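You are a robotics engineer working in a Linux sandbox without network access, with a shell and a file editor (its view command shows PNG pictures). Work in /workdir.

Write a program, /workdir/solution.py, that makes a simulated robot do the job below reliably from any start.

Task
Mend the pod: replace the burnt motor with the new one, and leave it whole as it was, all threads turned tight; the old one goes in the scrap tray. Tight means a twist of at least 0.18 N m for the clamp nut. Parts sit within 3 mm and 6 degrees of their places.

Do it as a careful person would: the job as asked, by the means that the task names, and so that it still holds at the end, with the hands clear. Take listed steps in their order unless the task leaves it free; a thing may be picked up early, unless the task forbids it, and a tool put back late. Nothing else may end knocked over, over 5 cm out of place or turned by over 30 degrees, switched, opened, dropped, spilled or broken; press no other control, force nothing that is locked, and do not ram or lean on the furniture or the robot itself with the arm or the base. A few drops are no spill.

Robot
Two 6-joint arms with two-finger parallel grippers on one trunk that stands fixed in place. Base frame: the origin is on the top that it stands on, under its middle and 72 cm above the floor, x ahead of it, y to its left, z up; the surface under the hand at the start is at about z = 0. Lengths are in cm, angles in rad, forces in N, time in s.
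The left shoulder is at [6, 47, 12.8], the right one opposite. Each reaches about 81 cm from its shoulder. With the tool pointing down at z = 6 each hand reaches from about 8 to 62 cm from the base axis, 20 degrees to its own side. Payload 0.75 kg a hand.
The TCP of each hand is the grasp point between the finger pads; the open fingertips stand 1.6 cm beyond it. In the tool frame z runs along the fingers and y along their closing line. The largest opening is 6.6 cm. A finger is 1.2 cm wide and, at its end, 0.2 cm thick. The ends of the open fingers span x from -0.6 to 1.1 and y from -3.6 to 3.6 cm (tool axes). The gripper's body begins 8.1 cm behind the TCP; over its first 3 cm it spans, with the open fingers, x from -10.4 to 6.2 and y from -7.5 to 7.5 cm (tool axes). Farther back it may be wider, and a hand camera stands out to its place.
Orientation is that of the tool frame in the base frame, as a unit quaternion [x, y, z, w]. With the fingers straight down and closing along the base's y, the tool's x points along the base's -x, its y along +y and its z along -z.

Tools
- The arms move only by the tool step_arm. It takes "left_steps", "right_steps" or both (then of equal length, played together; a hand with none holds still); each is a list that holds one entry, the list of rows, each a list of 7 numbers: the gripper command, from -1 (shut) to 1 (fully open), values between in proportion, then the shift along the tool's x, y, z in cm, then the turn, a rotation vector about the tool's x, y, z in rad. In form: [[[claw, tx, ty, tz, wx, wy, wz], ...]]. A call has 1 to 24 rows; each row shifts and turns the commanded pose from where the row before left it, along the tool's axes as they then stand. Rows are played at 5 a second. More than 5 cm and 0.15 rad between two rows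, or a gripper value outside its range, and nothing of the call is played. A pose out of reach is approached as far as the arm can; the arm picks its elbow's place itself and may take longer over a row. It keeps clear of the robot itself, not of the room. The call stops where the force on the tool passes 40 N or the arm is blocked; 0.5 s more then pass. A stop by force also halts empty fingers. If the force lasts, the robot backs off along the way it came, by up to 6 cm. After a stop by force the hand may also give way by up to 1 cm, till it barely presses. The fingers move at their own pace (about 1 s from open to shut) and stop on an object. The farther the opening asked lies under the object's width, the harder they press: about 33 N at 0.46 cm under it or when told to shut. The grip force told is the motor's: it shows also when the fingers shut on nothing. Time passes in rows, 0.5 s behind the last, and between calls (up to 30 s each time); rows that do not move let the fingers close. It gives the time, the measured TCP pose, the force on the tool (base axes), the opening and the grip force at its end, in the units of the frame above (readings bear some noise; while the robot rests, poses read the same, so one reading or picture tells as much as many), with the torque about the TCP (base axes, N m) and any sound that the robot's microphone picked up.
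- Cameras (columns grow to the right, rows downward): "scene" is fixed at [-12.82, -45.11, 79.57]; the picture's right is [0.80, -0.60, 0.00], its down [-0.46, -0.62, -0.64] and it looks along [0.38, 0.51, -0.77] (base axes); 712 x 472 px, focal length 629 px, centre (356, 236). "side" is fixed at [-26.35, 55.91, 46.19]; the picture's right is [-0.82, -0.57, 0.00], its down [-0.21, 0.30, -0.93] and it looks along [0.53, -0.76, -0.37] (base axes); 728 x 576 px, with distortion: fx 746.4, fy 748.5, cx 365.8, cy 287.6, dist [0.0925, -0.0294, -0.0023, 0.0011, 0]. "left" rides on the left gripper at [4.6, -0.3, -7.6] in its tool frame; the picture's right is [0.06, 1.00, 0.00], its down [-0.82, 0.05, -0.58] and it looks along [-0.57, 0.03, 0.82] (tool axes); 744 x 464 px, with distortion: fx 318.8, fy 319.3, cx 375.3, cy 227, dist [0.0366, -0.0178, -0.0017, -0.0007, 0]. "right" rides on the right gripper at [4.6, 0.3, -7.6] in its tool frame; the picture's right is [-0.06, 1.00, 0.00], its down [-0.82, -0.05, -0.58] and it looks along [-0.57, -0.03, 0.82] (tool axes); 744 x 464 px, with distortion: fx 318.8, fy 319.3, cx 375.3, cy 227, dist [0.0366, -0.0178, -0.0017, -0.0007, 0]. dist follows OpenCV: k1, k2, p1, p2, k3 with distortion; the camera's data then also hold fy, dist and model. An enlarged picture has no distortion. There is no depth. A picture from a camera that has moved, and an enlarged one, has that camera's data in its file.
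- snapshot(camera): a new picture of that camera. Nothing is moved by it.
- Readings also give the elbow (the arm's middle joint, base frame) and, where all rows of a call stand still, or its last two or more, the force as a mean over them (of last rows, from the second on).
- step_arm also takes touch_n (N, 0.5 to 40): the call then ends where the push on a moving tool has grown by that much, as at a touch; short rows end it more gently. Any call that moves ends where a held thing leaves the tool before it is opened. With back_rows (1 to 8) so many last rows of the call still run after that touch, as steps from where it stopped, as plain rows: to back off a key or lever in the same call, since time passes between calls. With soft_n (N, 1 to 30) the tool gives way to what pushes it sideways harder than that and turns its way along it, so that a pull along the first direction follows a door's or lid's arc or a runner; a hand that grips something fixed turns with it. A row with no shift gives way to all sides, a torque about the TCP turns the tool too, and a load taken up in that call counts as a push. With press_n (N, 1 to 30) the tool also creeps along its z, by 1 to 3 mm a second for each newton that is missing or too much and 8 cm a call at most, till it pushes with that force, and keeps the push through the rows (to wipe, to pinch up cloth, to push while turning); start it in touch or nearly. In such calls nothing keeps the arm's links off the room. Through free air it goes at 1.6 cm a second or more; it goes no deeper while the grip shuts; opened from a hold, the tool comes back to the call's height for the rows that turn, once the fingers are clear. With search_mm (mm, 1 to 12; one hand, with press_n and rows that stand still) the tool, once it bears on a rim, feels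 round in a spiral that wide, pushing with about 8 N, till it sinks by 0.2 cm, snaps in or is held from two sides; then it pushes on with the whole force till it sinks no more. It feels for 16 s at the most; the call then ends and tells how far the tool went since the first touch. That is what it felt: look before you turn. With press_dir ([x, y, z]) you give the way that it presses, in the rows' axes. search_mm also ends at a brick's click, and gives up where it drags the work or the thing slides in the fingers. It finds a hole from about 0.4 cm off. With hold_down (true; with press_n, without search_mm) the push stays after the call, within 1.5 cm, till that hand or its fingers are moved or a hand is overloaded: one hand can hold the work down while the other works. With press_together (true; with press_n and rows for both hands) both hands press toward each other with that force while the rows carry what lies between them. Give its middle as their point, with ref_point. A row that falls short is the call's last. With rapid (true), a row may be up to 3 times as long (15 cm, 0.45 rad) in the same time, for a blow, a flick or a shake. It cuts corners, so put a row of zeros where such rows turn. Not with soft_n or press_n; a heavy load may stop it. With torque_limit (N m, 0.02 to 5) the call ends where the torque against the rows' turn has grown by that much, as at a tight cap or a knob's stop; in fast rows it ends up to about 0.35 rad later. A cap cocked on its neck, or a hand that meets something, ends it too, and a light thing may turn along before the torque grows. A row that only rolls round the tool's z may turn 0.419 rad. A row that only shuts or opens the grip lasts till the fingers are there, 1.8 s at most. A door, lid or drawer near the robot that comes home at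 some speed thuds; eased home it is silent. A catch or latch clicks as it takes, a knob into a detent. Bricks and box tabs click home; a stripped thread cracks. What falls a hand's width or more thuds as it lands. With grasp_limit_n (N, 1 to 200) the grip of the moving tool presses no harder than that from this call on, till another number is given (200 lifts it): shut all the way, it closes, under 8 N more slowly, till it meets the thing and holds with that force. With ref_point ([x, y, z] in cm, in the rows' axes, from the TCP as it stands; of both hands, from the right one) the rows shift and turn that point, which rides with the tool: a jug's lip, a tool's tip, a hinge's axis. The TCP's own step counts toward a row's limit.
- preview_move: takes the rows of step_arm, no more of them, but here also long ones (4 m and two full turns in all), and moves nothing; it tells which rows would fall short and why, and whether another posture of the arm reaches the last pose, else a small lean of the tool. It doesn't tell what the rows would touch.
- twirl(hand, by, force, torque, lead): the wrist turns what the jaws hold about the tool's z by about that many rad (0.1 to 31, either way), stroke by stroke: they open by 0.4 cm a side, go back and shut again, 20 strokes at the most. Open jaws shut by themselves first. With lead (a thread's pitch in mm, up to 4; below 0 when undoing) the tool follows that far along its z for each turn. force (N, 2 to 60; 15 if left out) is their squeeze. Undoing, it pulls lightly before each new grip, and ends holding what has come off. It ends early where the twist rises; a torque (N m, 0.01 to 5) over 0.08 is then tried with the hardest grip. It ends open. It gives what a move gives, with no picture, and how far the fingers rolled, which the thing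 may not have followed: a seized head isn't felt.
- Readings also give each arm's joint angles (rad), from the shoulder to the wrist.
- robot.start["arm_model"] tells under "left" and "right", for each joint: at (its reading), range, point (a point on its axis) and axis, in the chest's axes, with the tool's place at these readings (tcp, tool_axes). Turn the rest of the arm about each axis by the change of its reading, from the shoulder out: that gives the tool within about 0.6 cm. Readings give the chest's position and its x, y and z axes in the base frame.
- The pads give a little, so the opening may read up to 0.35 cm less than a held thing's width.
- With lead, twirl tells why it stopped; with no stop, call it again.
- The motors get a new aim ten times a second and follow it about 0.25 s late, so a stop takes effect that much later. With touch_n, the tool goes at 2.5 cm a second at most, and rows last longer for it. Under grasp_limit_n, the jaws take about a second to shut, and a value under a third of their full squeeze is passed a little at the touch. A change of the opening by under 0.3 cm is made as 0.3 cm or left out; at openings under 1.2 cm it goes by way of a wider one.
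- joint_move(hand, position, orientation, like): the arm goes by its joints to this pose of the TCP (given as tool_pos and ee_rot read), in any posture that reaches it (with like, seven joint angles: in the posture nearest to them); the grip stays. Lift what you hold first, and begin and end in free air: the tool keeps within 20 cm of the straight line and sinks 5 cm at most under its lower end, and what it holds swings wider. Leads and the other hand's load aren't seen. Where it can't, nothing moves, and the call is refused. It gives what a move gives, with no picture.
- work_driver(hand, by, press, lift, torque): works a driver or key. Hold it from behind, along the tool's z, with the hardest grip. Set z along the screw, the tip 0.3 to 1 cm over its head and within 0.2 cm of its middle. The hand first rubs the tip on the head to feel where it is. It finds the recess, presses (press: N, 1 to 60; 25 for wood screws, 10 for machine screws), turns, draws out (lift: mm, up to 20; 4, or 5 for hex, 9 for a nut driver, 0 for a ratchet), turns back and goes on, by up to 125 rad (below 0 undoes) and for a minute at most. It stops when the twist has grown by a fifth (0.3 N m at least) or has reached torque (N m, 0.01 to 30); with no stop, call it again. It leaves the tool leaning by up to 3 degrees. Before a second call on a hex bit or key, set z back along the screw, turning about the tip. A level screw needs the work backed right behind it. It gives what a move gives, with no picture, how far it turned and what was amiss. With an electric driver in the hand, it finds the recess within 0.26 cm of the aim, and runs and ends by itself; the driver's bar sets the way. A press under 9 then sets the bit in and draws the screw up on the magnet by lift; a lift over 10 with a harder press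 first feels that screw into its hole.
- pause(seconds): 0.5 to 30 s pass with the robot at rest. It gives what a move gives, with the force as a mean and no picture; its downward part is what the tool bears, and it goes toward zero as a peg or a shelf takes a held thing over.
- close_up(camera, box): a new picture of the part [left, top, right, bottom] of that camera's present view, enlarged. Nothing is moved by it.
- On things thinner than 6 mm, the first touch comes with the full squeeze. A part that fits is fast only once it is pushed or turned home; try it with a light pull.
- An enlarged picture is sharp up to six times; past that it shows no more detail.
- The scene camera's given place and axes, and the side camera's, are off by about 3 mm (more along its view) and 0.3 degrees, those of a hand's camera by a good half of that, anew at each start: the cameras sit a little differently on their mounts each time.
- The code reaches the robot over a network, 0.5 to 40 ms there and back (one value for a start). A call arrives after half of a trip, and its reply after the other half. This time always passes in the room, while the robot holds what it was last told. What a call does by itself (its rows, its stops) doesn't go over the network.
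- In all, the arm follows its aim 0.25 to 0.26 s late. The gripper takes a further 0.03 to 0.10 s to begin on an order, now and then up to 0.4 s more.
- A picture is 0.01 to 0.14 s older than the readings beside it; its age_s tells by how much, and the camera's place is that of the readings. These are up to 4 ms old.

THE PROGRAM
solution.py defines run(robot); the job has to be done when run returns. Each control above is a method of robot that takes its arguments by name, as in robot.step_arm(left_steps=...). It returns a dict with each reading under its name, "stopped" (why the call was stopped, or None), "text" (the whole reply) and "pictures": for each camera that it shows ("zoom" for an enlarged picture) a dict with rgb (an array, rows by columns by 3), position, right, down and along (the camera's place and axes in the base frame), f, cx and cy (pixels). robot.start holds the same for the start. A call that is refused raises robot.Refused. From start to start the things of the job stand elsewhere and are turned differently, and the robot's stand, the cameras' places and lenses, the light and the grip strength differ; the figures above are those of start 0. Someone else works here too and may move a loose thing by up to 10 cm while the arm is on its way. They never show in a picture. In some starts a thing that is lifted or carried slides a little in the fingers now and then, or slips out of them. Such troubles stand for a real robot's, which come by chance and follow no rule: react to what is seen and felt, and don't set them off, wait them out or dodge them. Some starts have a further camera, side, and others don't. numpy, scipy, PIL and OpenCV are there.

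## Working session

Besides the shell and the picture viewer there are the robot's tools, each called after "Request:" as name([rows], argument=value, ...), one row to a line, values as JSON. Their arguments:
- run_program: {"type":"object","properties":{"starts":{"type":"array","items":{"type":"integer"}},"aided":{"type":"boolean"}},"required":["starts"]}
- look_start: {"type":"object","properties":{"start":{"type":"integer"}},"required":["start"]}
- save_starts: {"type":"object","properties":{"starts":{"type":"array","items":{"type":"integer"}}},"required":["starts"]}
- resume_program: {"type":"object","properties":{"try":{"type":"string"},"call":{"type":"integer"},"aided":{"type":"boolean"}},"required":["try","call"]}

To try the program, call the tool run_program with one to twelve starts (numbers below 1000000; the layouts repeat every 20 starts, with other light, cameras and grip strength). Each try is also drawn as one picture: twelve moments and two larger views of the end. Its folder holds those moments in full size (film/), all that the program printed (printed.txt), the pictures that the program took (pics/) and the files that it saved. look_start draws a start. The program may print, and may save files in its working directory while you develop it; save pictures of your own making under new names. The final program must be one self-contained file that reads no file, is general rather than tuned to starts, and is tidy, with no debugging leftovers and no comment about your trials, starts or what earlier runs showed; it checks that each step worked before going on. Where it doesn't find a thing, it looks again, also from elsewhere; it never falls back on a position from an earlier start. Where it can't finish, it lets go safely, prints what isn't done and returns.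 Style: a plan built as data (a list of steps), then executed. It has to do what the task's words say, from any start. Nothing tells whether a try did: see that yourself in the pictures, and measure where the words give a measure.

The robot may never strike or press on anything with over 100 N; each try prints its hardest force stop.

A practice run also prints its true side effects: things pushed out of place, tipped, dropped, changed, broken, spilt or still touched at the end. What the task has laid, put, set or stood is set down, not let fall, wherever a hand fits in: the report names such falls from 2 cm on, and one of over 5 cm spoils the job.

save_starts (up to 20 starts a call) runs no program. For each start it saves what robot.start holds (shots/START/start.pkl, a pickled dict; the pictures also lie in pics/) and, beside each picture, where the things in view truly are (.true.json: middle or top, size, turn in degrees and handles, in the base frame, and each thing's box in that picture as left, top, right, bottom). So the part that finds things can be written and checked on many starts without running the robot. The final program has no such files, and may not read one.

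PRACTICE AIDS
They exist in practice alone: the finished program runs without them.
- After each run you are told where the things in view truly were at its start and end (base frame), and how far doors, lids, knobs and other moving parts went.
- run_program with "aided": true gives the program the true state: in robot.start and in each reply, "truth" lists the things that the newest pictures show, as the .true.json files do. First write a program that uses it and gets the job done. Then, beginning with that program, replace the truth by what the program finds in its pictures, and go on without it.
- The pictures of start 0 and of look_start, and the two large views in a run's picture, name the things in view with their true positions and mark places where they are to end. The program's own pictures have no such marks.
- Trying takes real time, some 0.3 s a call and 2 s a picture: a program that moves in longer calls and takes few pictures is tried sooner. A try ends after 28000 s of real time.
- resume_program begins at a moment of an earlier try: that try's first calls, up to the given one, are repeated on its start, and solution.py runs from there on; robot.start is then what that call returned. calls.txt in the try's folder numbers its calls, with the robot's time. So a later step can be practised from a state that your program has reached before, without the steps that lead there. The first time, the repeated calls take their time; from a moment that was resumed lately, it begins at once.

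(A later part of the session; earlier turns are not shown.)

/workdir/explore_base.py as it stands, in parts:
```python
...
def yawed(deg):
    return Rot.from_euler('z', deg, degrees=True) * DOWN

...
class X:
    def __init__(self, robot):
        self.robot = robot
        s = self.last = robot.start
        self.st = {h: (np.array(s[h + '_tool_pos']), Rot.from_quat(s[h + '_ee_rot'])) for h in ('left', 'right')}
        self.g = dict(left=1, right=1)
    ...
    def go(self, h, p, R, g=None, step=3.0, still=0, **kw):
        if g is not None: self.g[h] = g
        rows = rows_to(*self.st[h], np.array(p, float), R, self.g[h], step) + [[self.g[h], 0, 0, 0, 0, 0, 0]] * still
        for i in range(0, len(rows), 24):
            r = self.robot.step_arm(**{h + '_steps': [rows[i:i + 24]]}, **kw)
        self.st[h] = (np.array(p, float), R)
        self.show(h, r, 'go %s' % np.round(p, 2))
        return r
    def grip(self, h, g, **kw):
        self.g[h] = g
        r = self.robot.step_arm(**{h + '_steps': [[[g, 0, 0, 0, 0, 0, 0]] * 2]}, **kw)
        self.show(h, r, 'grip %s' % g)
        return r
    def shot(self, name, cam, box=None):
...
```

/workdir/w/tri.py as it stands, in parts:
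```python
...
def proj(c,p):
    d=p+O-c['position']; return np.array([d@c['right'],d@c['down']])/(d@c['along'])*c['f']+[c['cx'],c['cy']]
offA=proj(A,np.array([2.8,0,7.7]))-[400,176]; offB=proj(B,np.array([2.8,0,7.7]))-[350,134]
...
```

View /workdir/w/t.png

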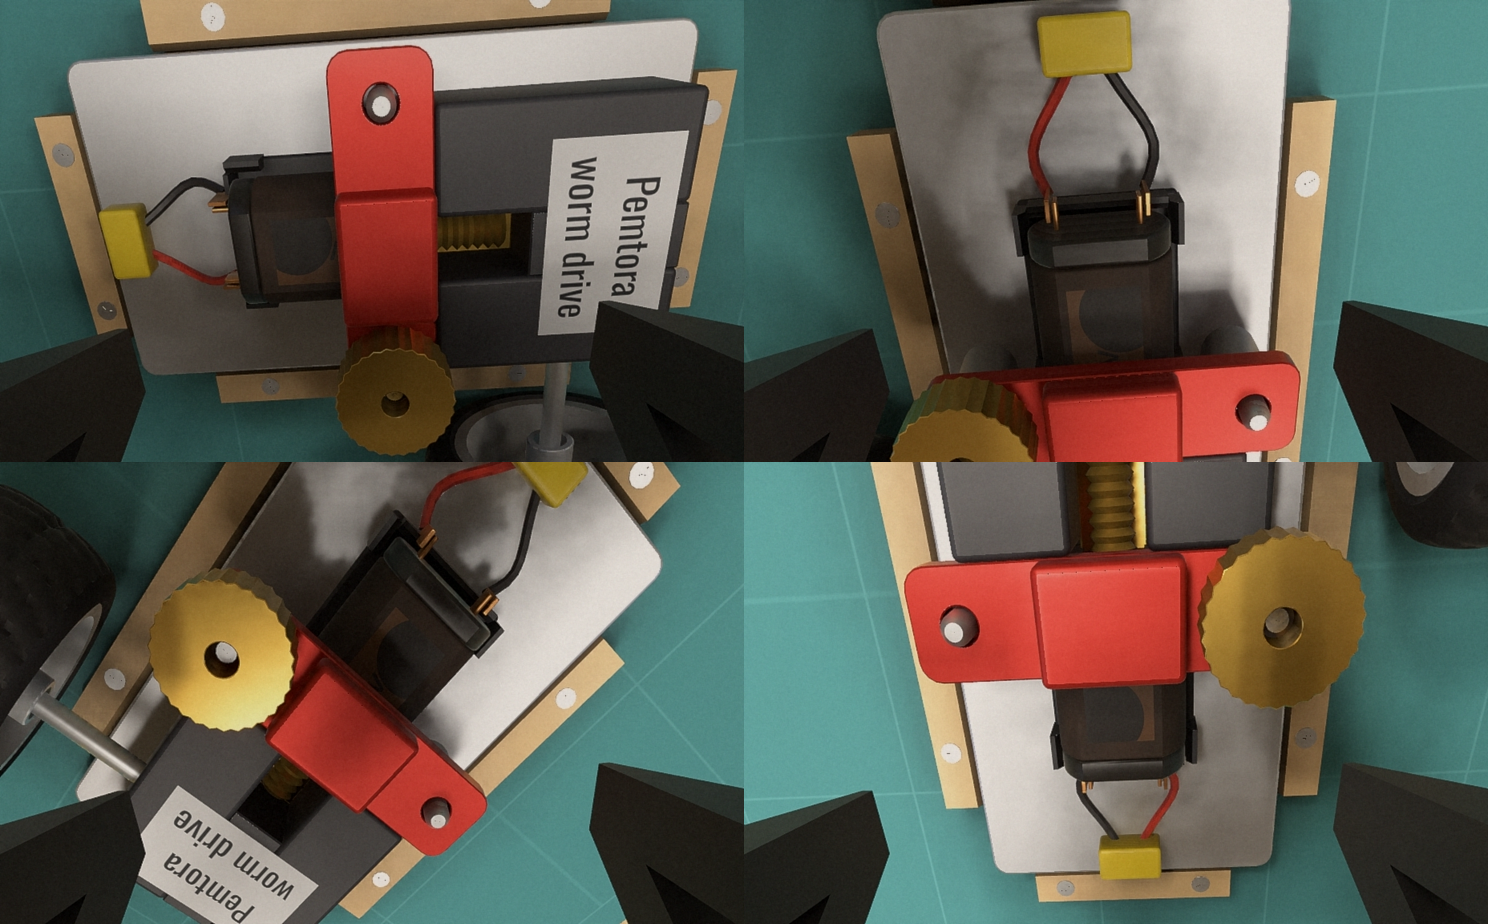

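```bash
mkdir -p /workdir/src; cd /workdir; cat > src/a_geom.py <<'EOF'
import cv2
import numpy as np
from scipy.spatial import ConvexHull
from scipy.spatial.transform import Rotation

# ---------------------------------------------------------------- geometry

DOWN = np.diag([-1.0, 1.0, -1.0, 1.0])


def pose(at=(0, 0, 0), turn=(0, 0, 0)):
    """A 4 x 4 pose from a position and a rotation vector."""
    matrix = np.eye(4)
    matrix[:3, :3] = Rotation.from_rotvec(turn).as_matrix()
    matrix[:3, 3] = at
    return matrix


def flat(x, y, z, yaw=0.0):
    return pose((x, y, z), (0, 0, yaw))


def inv(matrix):
    return np.linalg.inv(matrix)


def place(matrix, points):
    return np.asarray(points, float) @ matrix[:3, :3].T + matrix[:3, 3]


def turn_of(matrix):
    return Rotation.from_matrix(matrix[:3, :3]).as_rotvec()


def gap(a, b):
    """Shift and rotation vector from pose a to pose b, in a's axes."""
    step = inv(a) @ b
    return np.r_[step[:3, 3], turn_of(step)]


def yaw_of(matrix):
    return np.arctan2(matrix[1, 0], matrix[0, 0])


def tilt_of(matrix):
    return np.arccos(min(1.0, abs(matrix[2, 2])))


def wrap(angle):
    return (angle + np.pi) % (2 * np.pi) - np.pi


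def norm(vector):
    return np.linalg.norm(vector, axis=-1)

EOF
cat > src/b_shapes.py <<'EOF'

# ---------------------------------------------------------------- shapes of the things

COLOURS = {
    "mat": (75, 160, 155), "wood": (205, 165, 115), "plate": (170, 165, 165), "dark": (55, 52, 52),
    "paper": (215, 205, 200), "red": (190, 42, 32), "brass": (150, 108, 35), "yellow": (190, 160, 35),
    "green": (40, 140, 70), "steel": (130, 130, 128), "finger": (32, 30, 28),
}


class Solid:
    """A convex piece of a thing. Only a traced piece's outline is looked for in pictures."""

    def __init__(self, colour, points, traced=True):
        hull = ConvexHull(points)
        self.colour, self.traced = colour, traced
        self.points = np.asarray(points, float)[hull.vertices]
        self.faces = np.unique(hull.equations.round(6), axis=0)


def block(xs, ys, zs, corner=0.0, edge=0.0):
    """Corner points of a box with rounded upright corners and rounded level edges."""
    arc = np.linspace(0, np.pi / 2, 4 if corner else 1)
    points = []
    for lean in np.linspace(0, np.pi / 2, 3 if edge else 1):
        radius, drop = corner - edge * (1 - np.cos(lean)), edge * (1 - np.sin(lean))
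        for x, to_x in zip(xs, (-1, 1)):
            for y, to_y in zip(ys, (-1, 1)):
                for z in (zs[0] + drop, zs[1] - drop):
                    points += [(x + to_x * (radius * np.cos(a) - corner), y + to_y * (radius * np.sin(a) - corner), z)
                               for a in arc]
    return np.array(points)


def turned(x, y, profile, sides=20):
    """Points of an upright round piece; profile lists (radius, height)."""
    around = np.linspace(0, 2 * np.pi, sides, endpoint=False)
    return np.array([(x + r * np.cos(a), y + r * np.sin(a), z) for r, z in profile for a in around])


def lying(points):
    """Lays an upright piece down along y."""
    return points[:, [0, 2, 1]]

EOF
cat > src/c_vision.py <<'EOF'

# ---------------------------------------------------------------- pictures and fitting


def tones(rgb):
    """Brightness and two hues as logarithms, so that differences don't depend on the light."""
    logs = np.log(np.asarray(rgb, np.float32) + 12)
    red, green, blue = logs[..., 0], logs[..., 1], logs[..., 2]
    return np.stack([0.2 * (red + green + blue), red - green, blue - green], -1)


NAMES = list(COLOURS)
TONES = tones([COLOURS[name] for name in NAMES])


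class View:
    """One picture, with its lens and the camera's pose as the robot tells it."""

    def __init__(self, picture):
        self.rgb = cv2.GaussianBlur(picture["rgb"].astype(np.float32), (0, 0), 0.7)
        self.tones = tones(self.rgb)
        self.size = np.array(self.rgb.shape[1::-1])
        self.focal = np.array([picture["f"], picture.get("fy", picture["f"])], float)
        self.centre = np.array([picture["cx"], picture["cy"]], float) - 0.5
        self.dist = np.array(picture.get("dist", np.zeros(5)), float)
        axes = np.column_stack([picture[key] for key in ("right", "down", "along")])
        self.pose = pose(picture["position"], Rotation.from_matrix(axes).as_rotvec())

    def pixels(self, points):
        """Where points, given in the camera's frame, lie in the picture."""
        plane = points[..., :2] / np.maximum(points[..., 2:], 0.1)
        x, y = plane[..., 0], plane[..., 1]
        k1, k2, p1, p2, k3 = self.dist
        r2 = np.minimum(x * x + y * y, 2.5)
        skew = np.stack([2 * p1 * x * y + p2 * (r2 + 2 * x * x), p1 * (r2 + 2 * y * y) + 2 * p2 * x * y], -1)
        return (plane * (1 + r2 * (k1 + r2 * (k2 + r2 * k3)))[..., None] + skew) * self.focal + self.centre

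    def rays(self, pixels):
        """The lines of sight through pixels, in the camera's frame."""
        rays = np.concatenate([(pixels - self.centre) / self.focal, np.ones_like(pixels[..., :1])], -1)
        for _ in range(4):
            rays[..., :2] += (pixels - self.pixels(rays)) / self.focal
        return rays

    def holds(self, pixels, margin=2):
        return np.all((pixels >= margin) & (pixels < self.size - 1 - margin), -1)


def sample(image, pixels):
    pixels = pixels.astype(np.float32)
    return cv2.remap(image, pixels[..., 0], pixels[..., 1], cv2.INTER_LINEAR, borderMode=cv2.BORDER_REPLICATE)


def first_hit(bodies, rays):
    """For each ray, the number of the nearest solid that it meets (-1 for none) and how deep that lies."""
    depth, which, number = np.full(len(rays), 1e9), np.full(len(rays), -1), 0
    for solids, where in bodies:
        back = inv(where)
        ways = rays @ back[:3, :3].T
        for solid in solids:
            outside = solid.faces[:, :3] @ back[:3, 3] + solid.faces[:, 3]
            slope = ways @ solid.faces[:, :3].T
            reach = -outside / np.where(np.abs(slope) < 1e-9, 1e-9, slope)
            enter = np.where(slope < 0, reach, 0).max(1)
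            leave = np.where(slope >= 0, reach, 1e9).min(1)
            nearer = (enter < leave) & (enter < depth)
            depth[nearer], which[nearer] = enter[nearer], number
            number += 1
    return which, depth


class Outline:
    """Points on the visible outline of a thing, each with the change of tone to be expected across it."""

    def __init__(self, view, solids, where, others, spacing=4.0):
        points, normals, owners = [np.zeros((0, 3))], [np.zeros((0, 2))], [np.zeros(0, int)]
        for number, solid in enumerate(solids):
            corners = place(where, solid.points)
            if not solid.traced or corners[:, 2].min() < 1.0:
                continue
            plane = corners[:, :2] / corners[:, 2:] * view.focal
            ring = cv2.convexHull(plane.astype(np.float32), returnPoints=False)[:, 0]
            ring = np.r_[ring, ring[0]]
            sides = np.diff(plane[ring], axis=0)
            length = np.r_[0, np.cumsum(norm(sides))]
            along = np.arange(spacing / 2, length[-1], spacing)
            side = sides[np.searchsorted(length, along) - 1]
            points.append(np.column_stack([np.interp(along, length, axis) for axis in solid.points[ring].T]))
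            normals.append(side[:, ::-1] * (1, -1) / norm(side)[:, None])
            owners.append(np.full(len(along), number))
        points, normals, owners = np.concatenate(points), np.concatenate(normals), np.concatenate(owners)
        keep = view.holds(view.pixels(place(where, points)), 5)
        points, normals, owners = points[keep], normals[keep], owners[keep]

        seen = place(where, points)
        across = np.c_[normals * 2.5 / view.focal, np.zeros(len(points))]
        bodies = [(solids, where)] + list(others)
        colours = np.array([NAMES.index(solid.colour) for group, _ in bodies for solid in group]
                           + [NAMES.index("steel")])
        inner, _ = first_hit(bodies, seen / seen[:, 2:] - across)
        outer, depth = first_hit(bodies, seen / seen[:, 2:] + across)
        change = TONES[colours[inner]] - TONES[colours[outer]]
        keep = (inner == owners) & (depth > seen[:, 2] - 0.25) & (norm(change) > 0.25)
        self.points, self.normals, self.owners = points[keep], normals[keep], owners[keep]
        self.change = change[keep] / (norm(change[keep]) ** 2)[:, None]

    def contrast(self, view, pixels, width):
        """How much of the expected change is found across each pixel (points by candidates)."""
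        across = self.normals[:, None] * width
        found = sample(view.tones, pixels - across) - sample(view.tones, pixels + across)
        share = np.einsum("nkc,nc->nk", found, self.change)
        strange = (norm(found) * norm(self.change)[:, None]) ** 2 - share ** 2
        return share - 0.35 * np.sqrt(np.maximum(strange, 0))

    def edges(self, view, pixels, reach):
        """How far outward of each pixel the matching edge lies, and its contrast."""
        steps = np.arange(-reach, reach + 0.1, 0.5)
        line = pixels[:, None] + self.normals[:, None] * steps[:, None]
        contrast = self.contrast(view, line, 2.0)
        across = self.normals[:, None] * 0.7
        slope = norm(sample(view.rgb, line - across) - sample(view.rgb, line + across))
        peak = np.zeros_like(slope, bool)
        peak[:, 1:-1] = (slope[:, 1:-1] >= slope[:, :-2]) & (slope[:, 1:-1] > slope[:, 2:])
        merit = np.minimum(contrast, 0.8) * np.exp(-0.5 * (steps / reach) ** 2) * peak
        rows, best = np.arange(len(pixels)), np.clip(merit.argmax(1), 1, len(steps) - 2)
        before, at, after = (slope[rows, best + k] for k in (-1, 0, 1))
        fine = np.clip(0.25 * (after - before) / np.maximum(2 * at - before - after, 1e-6), -0.25, 0.25)
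        return steps[best] + fine, contrast[rows, best] * peak[rows, best]


class Fit:
    """A thing's pose in the camera's frame, the share of its outline found, and the pose's uncertainty."""

    def __init__(self, where, share=0.0, count=0, spread=None):
        self.where, self.share, self.count = where, share, count
        self.spread = np.full(6, np.inf) if spread is None else spread


def refine(view, solids, start, prior, slack, others=(), reaches=(12, 8, 5, 3, 3), unit=1.0):
    """Moves a thing's pose from start until its outline lies on the picture's edges.

    prior is the expected pose, slack how far off that may be along and about the thing's own axes.
    """
    where, result = start, Fit(start)
    for reach in reaches:
        outline = Outline(view, solids, where, others, 4.0 * unit)
        if len(outline.points) < 12:
            return Fit(where)
        pixels = view.pixels(place(where, outline.points))
        offset, contrast = outline.edges(view, pixels, round(reach * unit))
        target = pixels + outline.normals * offset[:, None]

        def misses(trial):
            return np.sum((view.pixels(place(trial, outline.points)) - target) * outline.normals, 1) / unit

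        for scale in (reach / 2, reach / 3, reach / 4, reach / 5):
            miss = misses(where)
            slopes = np.column_stack([(misses(where @ pose(k[:3], k[3:])) - miss) / 1e-4 for k in np.eye(6) * 1e-4])
            weight = 0.5 * np.clip(2 * contrast - 0.3, 0, 1) / (1 + (miss / scale) ** 2) ** 2
            normal = slopes.T @ (slopes * weight[:, None]) + np.diag(1 / np.square(slack))
            step = np.linalg.solve(normal, gap(where, prior) / np.square(slack) - slopes.T @ (weight * miss))
            where = where @ pose(step[:3], step[3:])
        found = (np.abs(misses(where)) < 1.2) & (contrast > 0.25)
        result = Fit(where, found.mean(), int(found.sum()), np.sqrt(np.diag(np.linalg.inv(normal))))
    return result


def search(view, solids, guesses, others=(), reach=40, unit=1.0, keep=3):
    """Slides the outline of each guessed pose over the picture; gives the poses that match best."""
    stride = 3.0 * unit
    steps = np.arange(-reach * unit, reach * unit + 0.1, stride)
    shifts = np.stack(np.meshgrid(steps, steps), -1).reshape(-1, 2)
    found = []
    for guess in guesses:
        outline = Outline(view, solids, guess, others, 7.0 * unit)
        if len(outline.points) < 8:
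            continue
        points = place(guess, outline.points)
        pixels = view.pixels(points)[:, None] + shifts
        score = (np.clip(outline.contrast(view, pixels, stride), -0.3, 0.8) * view.holds(pixels)).mean(0)
        middle = np.median(points, axis=0)
        for _ in range(2):
            best = shifts[score.argmax()]
            seen = view.rays(view.pixels(middle) + best)
            swing = np.cross(middle / norm(middle), seen / norm(seen))
            found.append((score.max(), pose(turn=swing) @ guess))
            score = np.where(norm(shifts - best) < 3.5 * stride, -1, score)
    return [where for _, where in sorted(found, key=lambda entry: -entry[0])[:keep]]

EOF
cat > dev.py <<'EOF'
import glob, pickle, json, os
for _f in sorted(glob.glob('/workdir/src/[abc]_*.py')):
    exec(compile(open(_f).read(), _f, 'exec'))
np.set_printoptions(precision=3, suppress=True, linewidth=170)
def load(name):
    """name without extension -> (View, meta)"""
    rgb = cv2.imread(name + '.png')[:, :, ::-1].copy()
    if os.path.exists(name + '.pkl'):
        d = pickle.load(open(name + '.pkl', 'rb')); pic = dict(d['pic'])
    else:
        d = {}; pic = json.load(open(name + '.json'))
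    pic['rgb'] = rgb
    v = View(pic); v.raw = rgb
    return v, d
def tool_of(r, h):
    return pose(r[h + '_tool_pos'], Rotation.from_quat(r[h + '_ee_rot']).as_rotvec())
def draw(view, bodies, scale=1, img=None, unit=1.0, only=None):
    im = cv2.resize(view.raw[:, :, ::-1], None, fx=scale, fy=scale, interpolation=cv2.INTER_CUBIC) if img is None else img
    for i, (s, w) in enumerate(bodies):
        if only is not None and i not in only: continue
        o = Outline(view, s, w, bodies[:i] + bodies[i + 1:], 4.0 * unit)
        if not len(o.points): continue
        px = view.pixels(place(w, o.points))
        off, c = o.edges(view, px, round(3 * unit))
        for p, ok in zip(px, (np.abs(off) < 1.2 * unit) & (c > 0.25)):
            cv2.circle(im, tuple(np.round(((p + 0.5) * scale - 0.5) * 8).astype(int).tolist()), 8, (0, 255, 0) if ok else (255, 0, 255), -1, cv2.LINE_AA, 3)
    return im
def tile(ims, cols, name='w/t.png', scale=1.0):
    h = max(i.shape[0] for i in ims); w = max(i.shape[1] for i in ims)
    ims = [cv2.copyMakeBorder(i, 0, h - i.shape[0], 0, w - i.shape[1], 0) for i in ims]
    while len(ims) % cols: ims.append(ims[0] * 0)
    im = np.vstack([np.hstack(ims[r:r + cols]) for r in range(0, len(ims), cols)])
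    cv2.imwrite('/workdir/' + name, cv2.resize(im, None, fx=scale, fy=scale, interpolation=cv2.INTER_AREA) if scale != 1 else im)
EOF
cat > w/m0.py <<'EOF'
exec(open('/workdir/dev.py').read())
P0 = dict(px=3.8, py0=-7.05, py1=7.05, pz=3.2, pc=0.5, gx=2.7, gy0=1.1, gy1=6.1, gz=6.2, lx=2.0, ly0=3.3, ly1=5.9,
          cx=0.8, cy0=-6.7, cy1=-5.75, cz=3.95, r0=3.95, r1=4.85, rl=5.0, s0=7.15, s1=8.05, sl=2.75, rz=3.0,
          bx=1.3, by=0.95, kc=0.45, hr=0.33, nr=1.28, nh=0.3, ox=0., oy=0.)
def pod(p):
    g = lambda k: p[k]
    rails = [block((s * g('r0'), s * g('r1'))[::s], (-g('rl'), g('rl')), (2, g('rz'))) for s in (-1, 1)] + [block((-g('sl'), g('sl')), (s * g('s0'), s * g('s1'))[::s], (2, g('rz'))) for s in (-1, 1)]
    return [Solid('wood', r + (g('ox'), g('oy'), 0)) for r in rails] + [
        Solid('plate', block((-g('px'), g('px')), (g('py0'), g('py1')), (2, g('pz')), g('pc'), 0.1)),
        Solid('dark', block((-g('gx'), g('gx')), (g('gy0'), g('gy1')), (3.1, g('gz')), 0.1, 0.1)),
        Solid('paper', block((-g('lx'), g('lx')), (g('ly0'), g('ly1')), (g('gz'), g('gz') + 0.01))),
        Solid('yellow', block((-g('cx'), g('cx')), (g('cy0'), g('cy1')), (3.1, g('cz')), 0.1, 0.1)),
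        Solid('dark', block((-1.7, 1.7), (-3.9, 1.0), (3.1, 5.6)), False),
        Solid('dark', turned(0, 0, [(3.25, 5.4), (3.25, 7.8)])[:, [2, 1, 0]] + (0, 4, 5.45), False),
        Solid('mat', block((-12, 20), (-30, 30), (1, 2)), False),
        Solid('red', block((-3.7, 3.7), (-1, 1), (5.6, 6.2), g('kc'), 0.08)),
        Solid('red', block((-g('bx'), g('bx')), (-g('by'), g('by')), (6.0, 7.0), 0.12, 0.12)),
        Solid('steel', turned(-2.8, 0, [(g('hr'), 6.2), (g('hr'), 6.21)])),
        Solid('brass', turned(2.8, 0, [(g('nr'), 6.2), (g('nr'), 7.7)], 32)),
    ]
FING = [Solid('finger', np.array([(x, s * y, z) for x, y, z in [(-0.9, 3.1, 1.9), (1.1, 3.1, 1.9), (-0.9, 3.8, 1.9), (1.1, 3.8, 1.9), (-1.5, 3.1, -5), (2.2, 3.1, -5), (-1.5, 7, -5), (2.2, 7, -5)]]), False) for s in (-1, 1)]
PODT = flat(23.7, -6, 0)
if __name__ == '__main__':
    import time
    M = pod(P0); ims = []; out = {}
    for i in range(11):
        v, d = load('runs/003_start0/a%02d' % i)
        tool = tool_of(d['last'], 'right')
        prior = inv(v.pose) @ PODT
        oth = [(FING, inv(v.pose) @ tool)]
        t = time.time()
        starts = search(v, M, [prior @ flat(0, 0, z, a) for a in (-0.07, 0, 0.07) for z in (-0.7, 0, .7)], oth)
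        f = max((refine(v, M, s, prior, [2, 2, 2, .1, .1, .1], oth) for s in starts), key=lambda f: f.count)
        true_cam = PODT @ inv(f.where)
        true_tool = true_cam @ inv(v.pose) @ tool
        print(i, round(f.share, 2), f.count, 'err base', true_tool[:3, 3] - tool[:3, 3], np.degrees(turn_of(true_tool @ inv(tool))), 'tool', gap(tool, true_tool)[:3], np.degrees(gap(tool, true_tool)[3:]), round(time.time() - t, 1))
        ims.append(draw(v, [(M, f.where)] + oth)[:300, 120:620])
        out[i] = f.where
    pickle.dump(out, open('w/a_fit.pkl', 'wb'))
    tile(ims[:9], 3)
EOF
python3 w/m0.py
```

```text
0 0.59 336 err base [ 0.159 -0.179 -0.039] [ 0.515  1.682 -0.15 ] tool [-0.159 -0.179  0.041] [-0.511  1.684  0.138] 0.4
1 0.67 278 err base [ 0.163 -0.161 -0.023] [0.679 1.896 0.002] tool [-0.163 -0.161  0.025] [-0.676  1.897 -0.01 ] 0.4
2 0.74 296 err base [ 0.155  0.001 -0.059] [0.097 2.591 0.142] tool [-0.111 -0.108  0.06 ] [-1.89   1.773 -0.154] 0.4
3 0.78 325 err base [-0.079 -0.096 -0.049] [0.439 2.227 0.212] tool [0.096 0.078 0.049] [-2.23  -0.422 -0.212] 0.3
4 0.82 367 err base [-0.098  0.005 -0.055] [0.131 2.435 0.012] tool [-0.006  0.097  0.056] [-2.434 -0.128 -0.072] 0.4
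5 0.66 257 err base [-0.209 -0.179 -0.047] [0.102 2.126 0.091] tool [-0.02   0.274  0.047] [-1.438 -1.568 -0.106] 0.3
6 0.74 326 err base [-0.226 -0.382 -0.035] [0.212 2.098 0.186] tool [-0.223  0.383  0.043] [ 0.195 -2.094 -0.236] 0.3
7 0.83 292 err base [-0.083 -0.024 -0.079] [0.275 2.383 0.441] tool [0.021 0.083 0.079] [-2.369 -0.292 -0.502] 0.3
8 0.62 318 err base [ 0.127 -0.166 -0.062] [0.495 1.812 0.233] tool [-0.126 -0.166  0.066] [-0.507  1.803 -0.272] 0.4
9 0.73 334 err base [ 0.212 -0.329 -0.061] [0.268 2.039 0.065] tool [-0.382 -0.086  0.061] [ 1.243  1.639 -0.049] 0.4
10 0.79 317 err base [ 0.114 -0.486 -0.013] [ 0.357  2.069 -0.131] tool [-0.486  0.113  0.024] [2.07  0.363 0.083] 0.3
```

View /workdir/w/t.png

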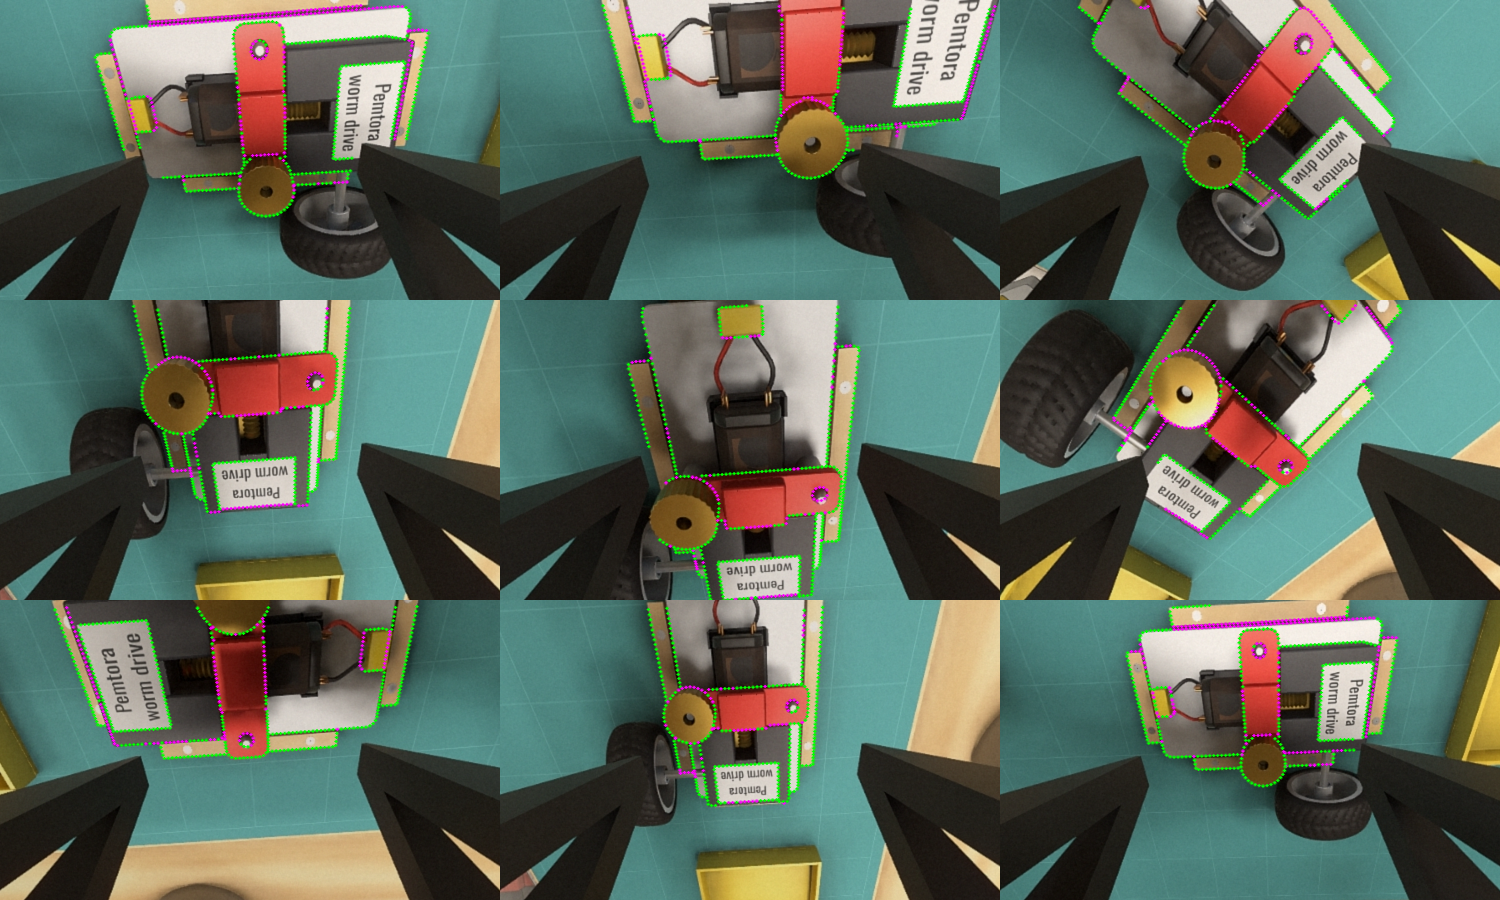

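```bash
cd /workdir; cat > w/e2.py <<'EOF'

JO = [0, 1, 3, 4, 5, 6]
def fk(m, q):
    T = np.eye(4)
    for j, a in zip(JO, q):
        R = Rot.from_rotvec(np.array(m['axis'][j]) / np.linalg.norm(m['axis'][j]) * (a - m['at'][j])).as_matrix()
        p = np.array(m['point'][j]); S = np.eye(4); S[:3, :3] = R; S[:3, 3] = p - R @ p
        T = T @ S
    E = np.eye(4); E[:3, :3] = Rot.from_matrix(np.array(m['tool_axes']).T).as_matrix(); E[:3, 3] = m['tcp']
    T = T @ E; T[2, 3] += 12.78
    return T

def run(robot):
    x = X(robot)
    x.go('left', [25, 30, 28], DOWN)
    m = robot.start['arm_model']['right']
    x.go('right', [27, -26, 14], yawed(0), still=2)
    for g in (1, 0.5, 0, -0.3, -0.6, -1):
        x.grip('right', g); x.shot('f%+.1f' % g, 'right')
    x.grip('right', 0)
    x.shot('fside', 'side', [300, 130, 480, 272])
    x.go('right', [27, -26, 14], yawed(90), still=2)
    x.shot('fside2', 'side', [300, 130, 480, 272])
    x.grip('right', 1)
    r = x.go('right', [23.7, -8, 14], yawed(90), still=2)
    q = np.array(r['right_joint angles'])[JO]
    log = []
    for j in range(6):
        d = 0.004 if j < 3 else 0.006
        for k, s in enumerate([1] * 8 + [-1] * 16 + [1] * 12 + [-1] * 4):
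            q2 = q.copy(); q2[j] += s * d
            D = np.linalg.inv(fk(m, q)) @ fk(m, q2); q = q2
            r = robot.step_arm(right_steps=[[[1] + list(D[:3, 3]) + list(Rot.from_matrix(D[:3, :3]).as_rotvec())]])
            x.last = r
            log.append((j, q.copy(), {k: v for k, v in r.items() if k.startswith('right') or k == 'time_s'}))
            if k in (7, 23, 35):
                x.shot('h%d_%d' % (j, k), 'right')
    pickle.dump((m, log), open('log.pkl', 'wb'))
EOF
cat explore_base.py w/e2.py > solution.py
```

```text
(no output)
```

Request:
run_program(starts=[0])

```text
start 0: the program ran to its end; ended at 196 s after 278 calls; force stops 0; side effects: none; picture: runs/004_start0/film.png
truly, at the start (base frame, cm): new motor middle [19.9, -24.5, 3.1], turned 0.0 degrees; motor clamp middle [23.7, -6.0, 6.3], turned -90.0 degrees; clamp nut middle [26.5, -6.0, 6.9], turned -90.0 degrees; burnt motor middle [23.7, -6.6, 4.5], turned -90.0 degrees; scrap tray top [23.2, 13.5, 2.4], turned -90.0 degrees; scrap tray middle [23.2, 13.5, 3.2], turned -90.0 degrees; drive pod base middle [25.7, -5.9, 5.4], turned -90.0 degrees; teal work board middle [27.7, -6.0, 1.5], turned -90.0 degrees; pod leaflet middle [54.4, -6.0, 13.3], turned -90.0 degrees
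truly, at the end (base frame, cm): new motor middle [19.9, -24.5, 3.1], turned 0.0 degrees; motor clamp middle [23.7, -6.0, 6.3], turned -90.0 degrees; clamp nut middle [26.5, -6.0, 6.9], turned -90.0 degrees; burnt motor middle [23.7, -6.6, 4.5], turned -90.0 degrees; scrap tray top [23.2, 13.5, 2.4], turned -90.0 degrees; drive pod base middle [25.7, -5.9, 5.4], turned -90.0 degrees; teal work board middle [27.7, -6.0, 1.5], turned -90.0 degrees; scrap tray middle [23.2, 13.5, 3.2], turned -90.0 degrees; pod leaflet middle [54.4, -6.0, 13.3], turned -90.0 degrees
1 t 5.2 right [26.98, -25.96, 13.75] [0.002, 1.0, -0.006, -0.004] F [3.0, 2.5, 1.4] T [-0.05, 0.1, 0.02] w 6.59 0.1 q [0.787, -0.145, 0.0, 2.042, -0.003, 1.257, 0.791] None ["right joints allow a turn about the tool's z of: [2.269, -3.84]"]
grip 0.5 t 6.4 right [26.95, -25.94, 13.76] [0.002, 1.0, -0.005, -0.004] F [1.4, 1.5, -0.1] T [0.02, -0.05, 0.02] w 4.99 0.0 q [0.787, -0.145, 0.0, 2.042, -0.002, 1.257, 0.791] None ["right joints allow a turn about the tool's z of: [2.269, -3.84]"]
grip 0 t 7.6 right [26.95, -25.95, 13.76] [0.002, 1.0, -0.004, -0.004] F [0.5, 2.4, -0.6] T [0.04, -0.06, -0.01] w 3.3 0.1 q [0.787, -0.145, 0.0, 2.042, 0.0, 1.257, 0.791] None ["right joints allow a turn about the tool's z of: [2.269, -3.84]"]
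grip -0.3 t 8.8 right [26.98, -25.99, 13.77] [0.003, 1.0, -0.006, -0.003] F [1.9, 0.5, -0.9] T [0.04, 0.02, -0.01] w 2.3 0.0 q [0.789, -0.147, 0.0, 2.042, -0.003, 1.258, 0.794] None ["right joints allow a turn about the tool's z of: [2.269, -3.84]"]
grip -0.6 t 9.9 right [26.96, -25.98, 13.78] [0.003, 1.0, -0.005, -0.004] F [1.1, 2.7, -1.1] T [0.05, -0.07, 0.02] w 1.31 0.1 q [0.789, -0.147, 0.0, 2.042, -0.002, 1.258, 0.794] None ["right joints allow a turn about the tool's z of: [2.269, -3.84]"]
grip -1 t 11.1 right [26.93, -25.96, 13.78] [-0.002, 1.0, -0.004, -0.003] F [1.3, 1.9, -0.1] T [-0.05, 0.0, 0.01] w 0.0 25.5 q [0.789, -0.147, 0.0, 2.044, 0.0, 1.258, 0.785] None ["right joints allow a turn about the tool's z of: [2.269, -3.84]"]
grip 0 t 12.5 right [26.95, -25.99, 13.77] [-0.001, 1.0, -0.006, -0.003] F [2.1, 1.5, 0.2] T [-0.04, 0.1, 0.0] w 3.3 0.1 q [0.789, -0.147, 0.0, 2.044, -0.005, 1.257, 0.789] None ["right joints allow a turn about the tool's z of: [2.269, -3.84]"]
go [ 27 -26  14] t 15.9 right [26.95, -25.97, 13.8] [-0.707, 0.708, -0.001, -0.005] F [0.4, 1.2, -0.6] T [0.02, -0.03, 0.03] w 3.3 0.1 q [0.787, -0.148, 0.0, 2.044, -0.002, 1.257, -0.78] None ["right joints allow a turn about the tool's z of: [3.84, -2.269]"]
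grip 1 t 17.3 right [26.94, -25.95, 13.81] [-0.706, 0.708, 0.0, -0.005] F [1.5, 0.8, 0.0] T [-0.1, 0.02, 0.0] w 6.59 0.0 q [0.787, -0.148, 0.0, 2.044, -0.002, 1.257, -0.78] None ["right joints allow a turn about the tool's z of: [3.84, -2.269]"]
go [23.7 -8.  14. ] t 19.6 right [23.71, -8.34, 14.18] [-0.706, 0.708, -0.001, 0.001] F [-1.6, -4.4, -1.7] T [0.08, -0.01, 0.01] w 6.59 0.0 q [1.143, 0.25, 0.0, 1.532, -0.003, 1.36, -0.426] None ["right joints allow a turn about the tool's z of: [3.491, -2.618]"]
```

```bash
cd /workdir; python3 -c "import matplotlib; print(matplotlib.__version__)"; cat > w/an2.py <<'EOF'
exec(open('/workdir/w/m0.py').read().split("if __name__")[0])
m, log = pickle.load(open('runs/004_start0/log.pkl', 'rb'))
JO = [0, 1, 3, 4, 5, 6]
for j in range(6):
    L = [(q, np.array(r['right_joint angles'])[JO]) for jj, q, r in log if jj == j]
    q0 = L[0][0][j]
    print('joint', j, 'cmd/read (mrad):', ' '.join('%d/%d' % (round((a[j] - q0) * 1e3), round((b[j] - q0) * 1e3)) for a, b in L))
M = pod(P0)
for j in range(6):
  for k in (7, 23, 35):
        v, d = load('runs/004_start0/h%d_%d' % (j, k))
        tool = tool_of(d['last'], 'right')
        prior = inv(v.pose) @ PODT
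        oth = [(FING, inv(v.pose) @ tool)]
        starts = search(v, M, [prior], oth)
        f = max((refine(v, M, s, prior, [2, 2, 2, .1, .1, .1], oth) for s in starts), key=lambda f: f.count)
        true_tool = PODT @ inv(f.where) @ inv(v.pose) @ tool
        print(j, k, round(f.share, 2), 'err base', true_tool[:3, 3] - tool[:3, 3], np.degrees(turn_of(true_tool @ inv(tool))), gap(inv(tool) @ v.pose, np.eye(4))[:3])
tile([cv2.imread('runs/004_start0/%s.png' % n) for n in ['f+1.0', 'f+0.0', 'f-0.3', 'f-1.0', 'fside', 'fside2']], 2)
EOF
python3 w/an2.py
```

```text
joint 0 cmd/read (mrad): 0/0 4/3 8/10 12/14 16/19 20/22 24/24 28/26 24/26 20/26 16/21 12/21 8/15 4/10 0/7 -4/5 -8/1 -12/-6 -16/-11 -20/-13 -24/-20 -28/-23 -32/-23 -36/-30 -32/-30 -28/-28 -24/-21 -20/-18 -16/-16 -12/-13 -8/-7 -4/-2 0/0 4/5 8/8 12/14 8/14 4/12 0/8 -4/5
joint 1 cmd/read (mrad): 0/8 4/8 8/10 12/15 16/20 20/29 24/30 28/32 24/32 20/32 16/32 12/32 8/32 4/32 0/32 -4/29 -8/29 -12/24 -16/20 -20/18 -24/17 -28/8 -32/6 -36/3 -32/1 -28/1 -24/1 -20/-1 -16/-1 -12/-1 -8/-1 -4/-1 0/3 4/4 8/11 12/17 8/17 4/17 0/17 -4/17
joint 2 cmd/read (mrad): 0/-11 4/-2 8/-2 12/0 16/5 20/9 24/17 28/26 24/26 20/23 16/14 12/7 8/3 4/2 0/0 -4/-5 -8/-7 -12/-19 -16/-19 -20/-26 -24/-28 -28/-32 -32/-35 -36/-44 -32/-44 -28/-40 -24/-35 -20/-33 -16/-26 -12/-23 -8/-23 -4/-16 0/-14 4/-9 8/-2 12/0 8/2 4/0 0/0 -4/0
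joint 3 cmd/read (mrad): 0/-6 6/-6 12/2 18/13 24/13 30/21 36/30 42/30 36/30 30/25 24/20 18/14 12/11 6/6 0/-1 -6/-6 -12/-15 -18/-19 -24/-26 -30/-31 -36/-38 -42/-43 -48/-50 -54/-54 -48/-57 -42/-57 -36/-45 -30/-36 -24/-36 -18/-24 -12/-24 -6/-12 0/-12 6/-1 12/-1 18/11 12/7 6/6 0/0 -6/-6
joint 4 cmd/read (mrad): 0/-3 6/-3 12/2 18/16 24/18 30/20 36/25 42/30 36/32 30/32 24/27 18/20 12/15 6/8 0/6 -6/1 -12/-5 -18/-12 -24/-19 -30/-29 -36/-31 -42/-41 -48/-41 -54/-48 -48/-48 -42/-48 -36/-38 -30/-36 -24/-22 -18/-20 -12/-20 -6/-8 0/-8 6/4 12/4 18/16 12/16 6/8 0/8 -6/-1
joint 5 cmd/read (mrad): 0/-2 6/1 12/6 18/15 24/15 30/29 36/34 42/43 36/34 30/34 24/26 18/24 12/20 6/13 0/5 -6/1 -12/-6 -18/-13 -24/-18 -30/-22 -36/-25 -42/-37 -48/-44 -54/-48 -48/-48 -42/-44 -36/-34 -30/-30 -24/-30 -18/-29 -12/-11 -6/-11 0/-9 6/8 12/8 18/10 12/10 6/10 0/3 -6/3
0 7 0.82 err base [-0.084 -0.036 -0.046] [0.227 2.338 0.157] [-0.015 -0.548  8.902]
0 23 0.82 err base [-0.096  0.008 -0.072] [0.419 2.309 0.208] [-0.02  -0.564  8.912]
0 35 0.81 err base [-0.104 -0.032 -0.074] [0.216 2.291 0.175] [-0.017 -0.573  8.918]
1 7 0.82 err base [-0.087 -0.022 -0.028] [0.253 2.335 0.114] [-0.029 -0.543  8.894]
1 23 0.8 err base [-0.098  0.015 -0.058] [0.219 2.356 0.195] [-0.032 -0.527  8.938]
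1 35 0.82 err base [-0.111  0.    -0.042] [0.247 2.372 0.163] [ 0.016 -0.535  8.906]
2 7 0.78 err base [-0.098  0.015 -0.038] [0.139 2.454 0.106] [-0.019 -0.543  8.898]
2 23 0.81 err base [-0.1   -0.031 -0.058] [0.199 2.248 0.227] [-0.021 -0.574  8.916]
2 35 0.78 err base [-0.105  0.004 -0.047] [0.24  2.327 0.14 ] [-0.016 -0.54   8.898]
3 7 0.82 err base [-0.109  0.012 -0.035] [0.349 2.313 0.149] [-0.022 -0.533  8.932]
3 23 0.76 err base [-0.087  0.011 -0.053] [0.012 2.395 0.177] [-0.029 -0.536  8.864]
3 35 0.8 err base [-0.075  0.004 -0.025] [0.254 2.377 0.173] [-0.021 -0.538  8.895]
4 7 0.8 err base [-0.135 -0.    -0.039] [0.194 2.38  0.108] [ 0.014 -0.541  8.891]
4 23 0.8 err base [-0.094 -0.031 -0.047] [0.221 2.278 0.149] [-0.017 -0.559  8.895]
4 35 0.83 err base [-0.09 -0.   -0.04] [0.178 2.391 0.148] [-0.04  -0.556  8.906]
5 7 0.82 err base [-0.061  0.005 -0.035] [0.131 2.413 0.182] [-0.041 -0.527  8.897]
5 23 0.84 err base [-0.105 -0.014 -0.041] [0.218 2.399 0.188] [-0.021 -0.544  8.892]
5 35 0.82 err base [-0.091  0.031 -0.067] [0.169 2.354 0.173] [-0.015 -0.536  8.929]Traceback (most recent call last):
  File "<string>", line 1, in <module>
    import matplotlib; print(matplotlib.__version__)
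    ^^^^^^^^^^^^^^^^^
ModuleNotFoundError: No module named 'matplotlib'
```

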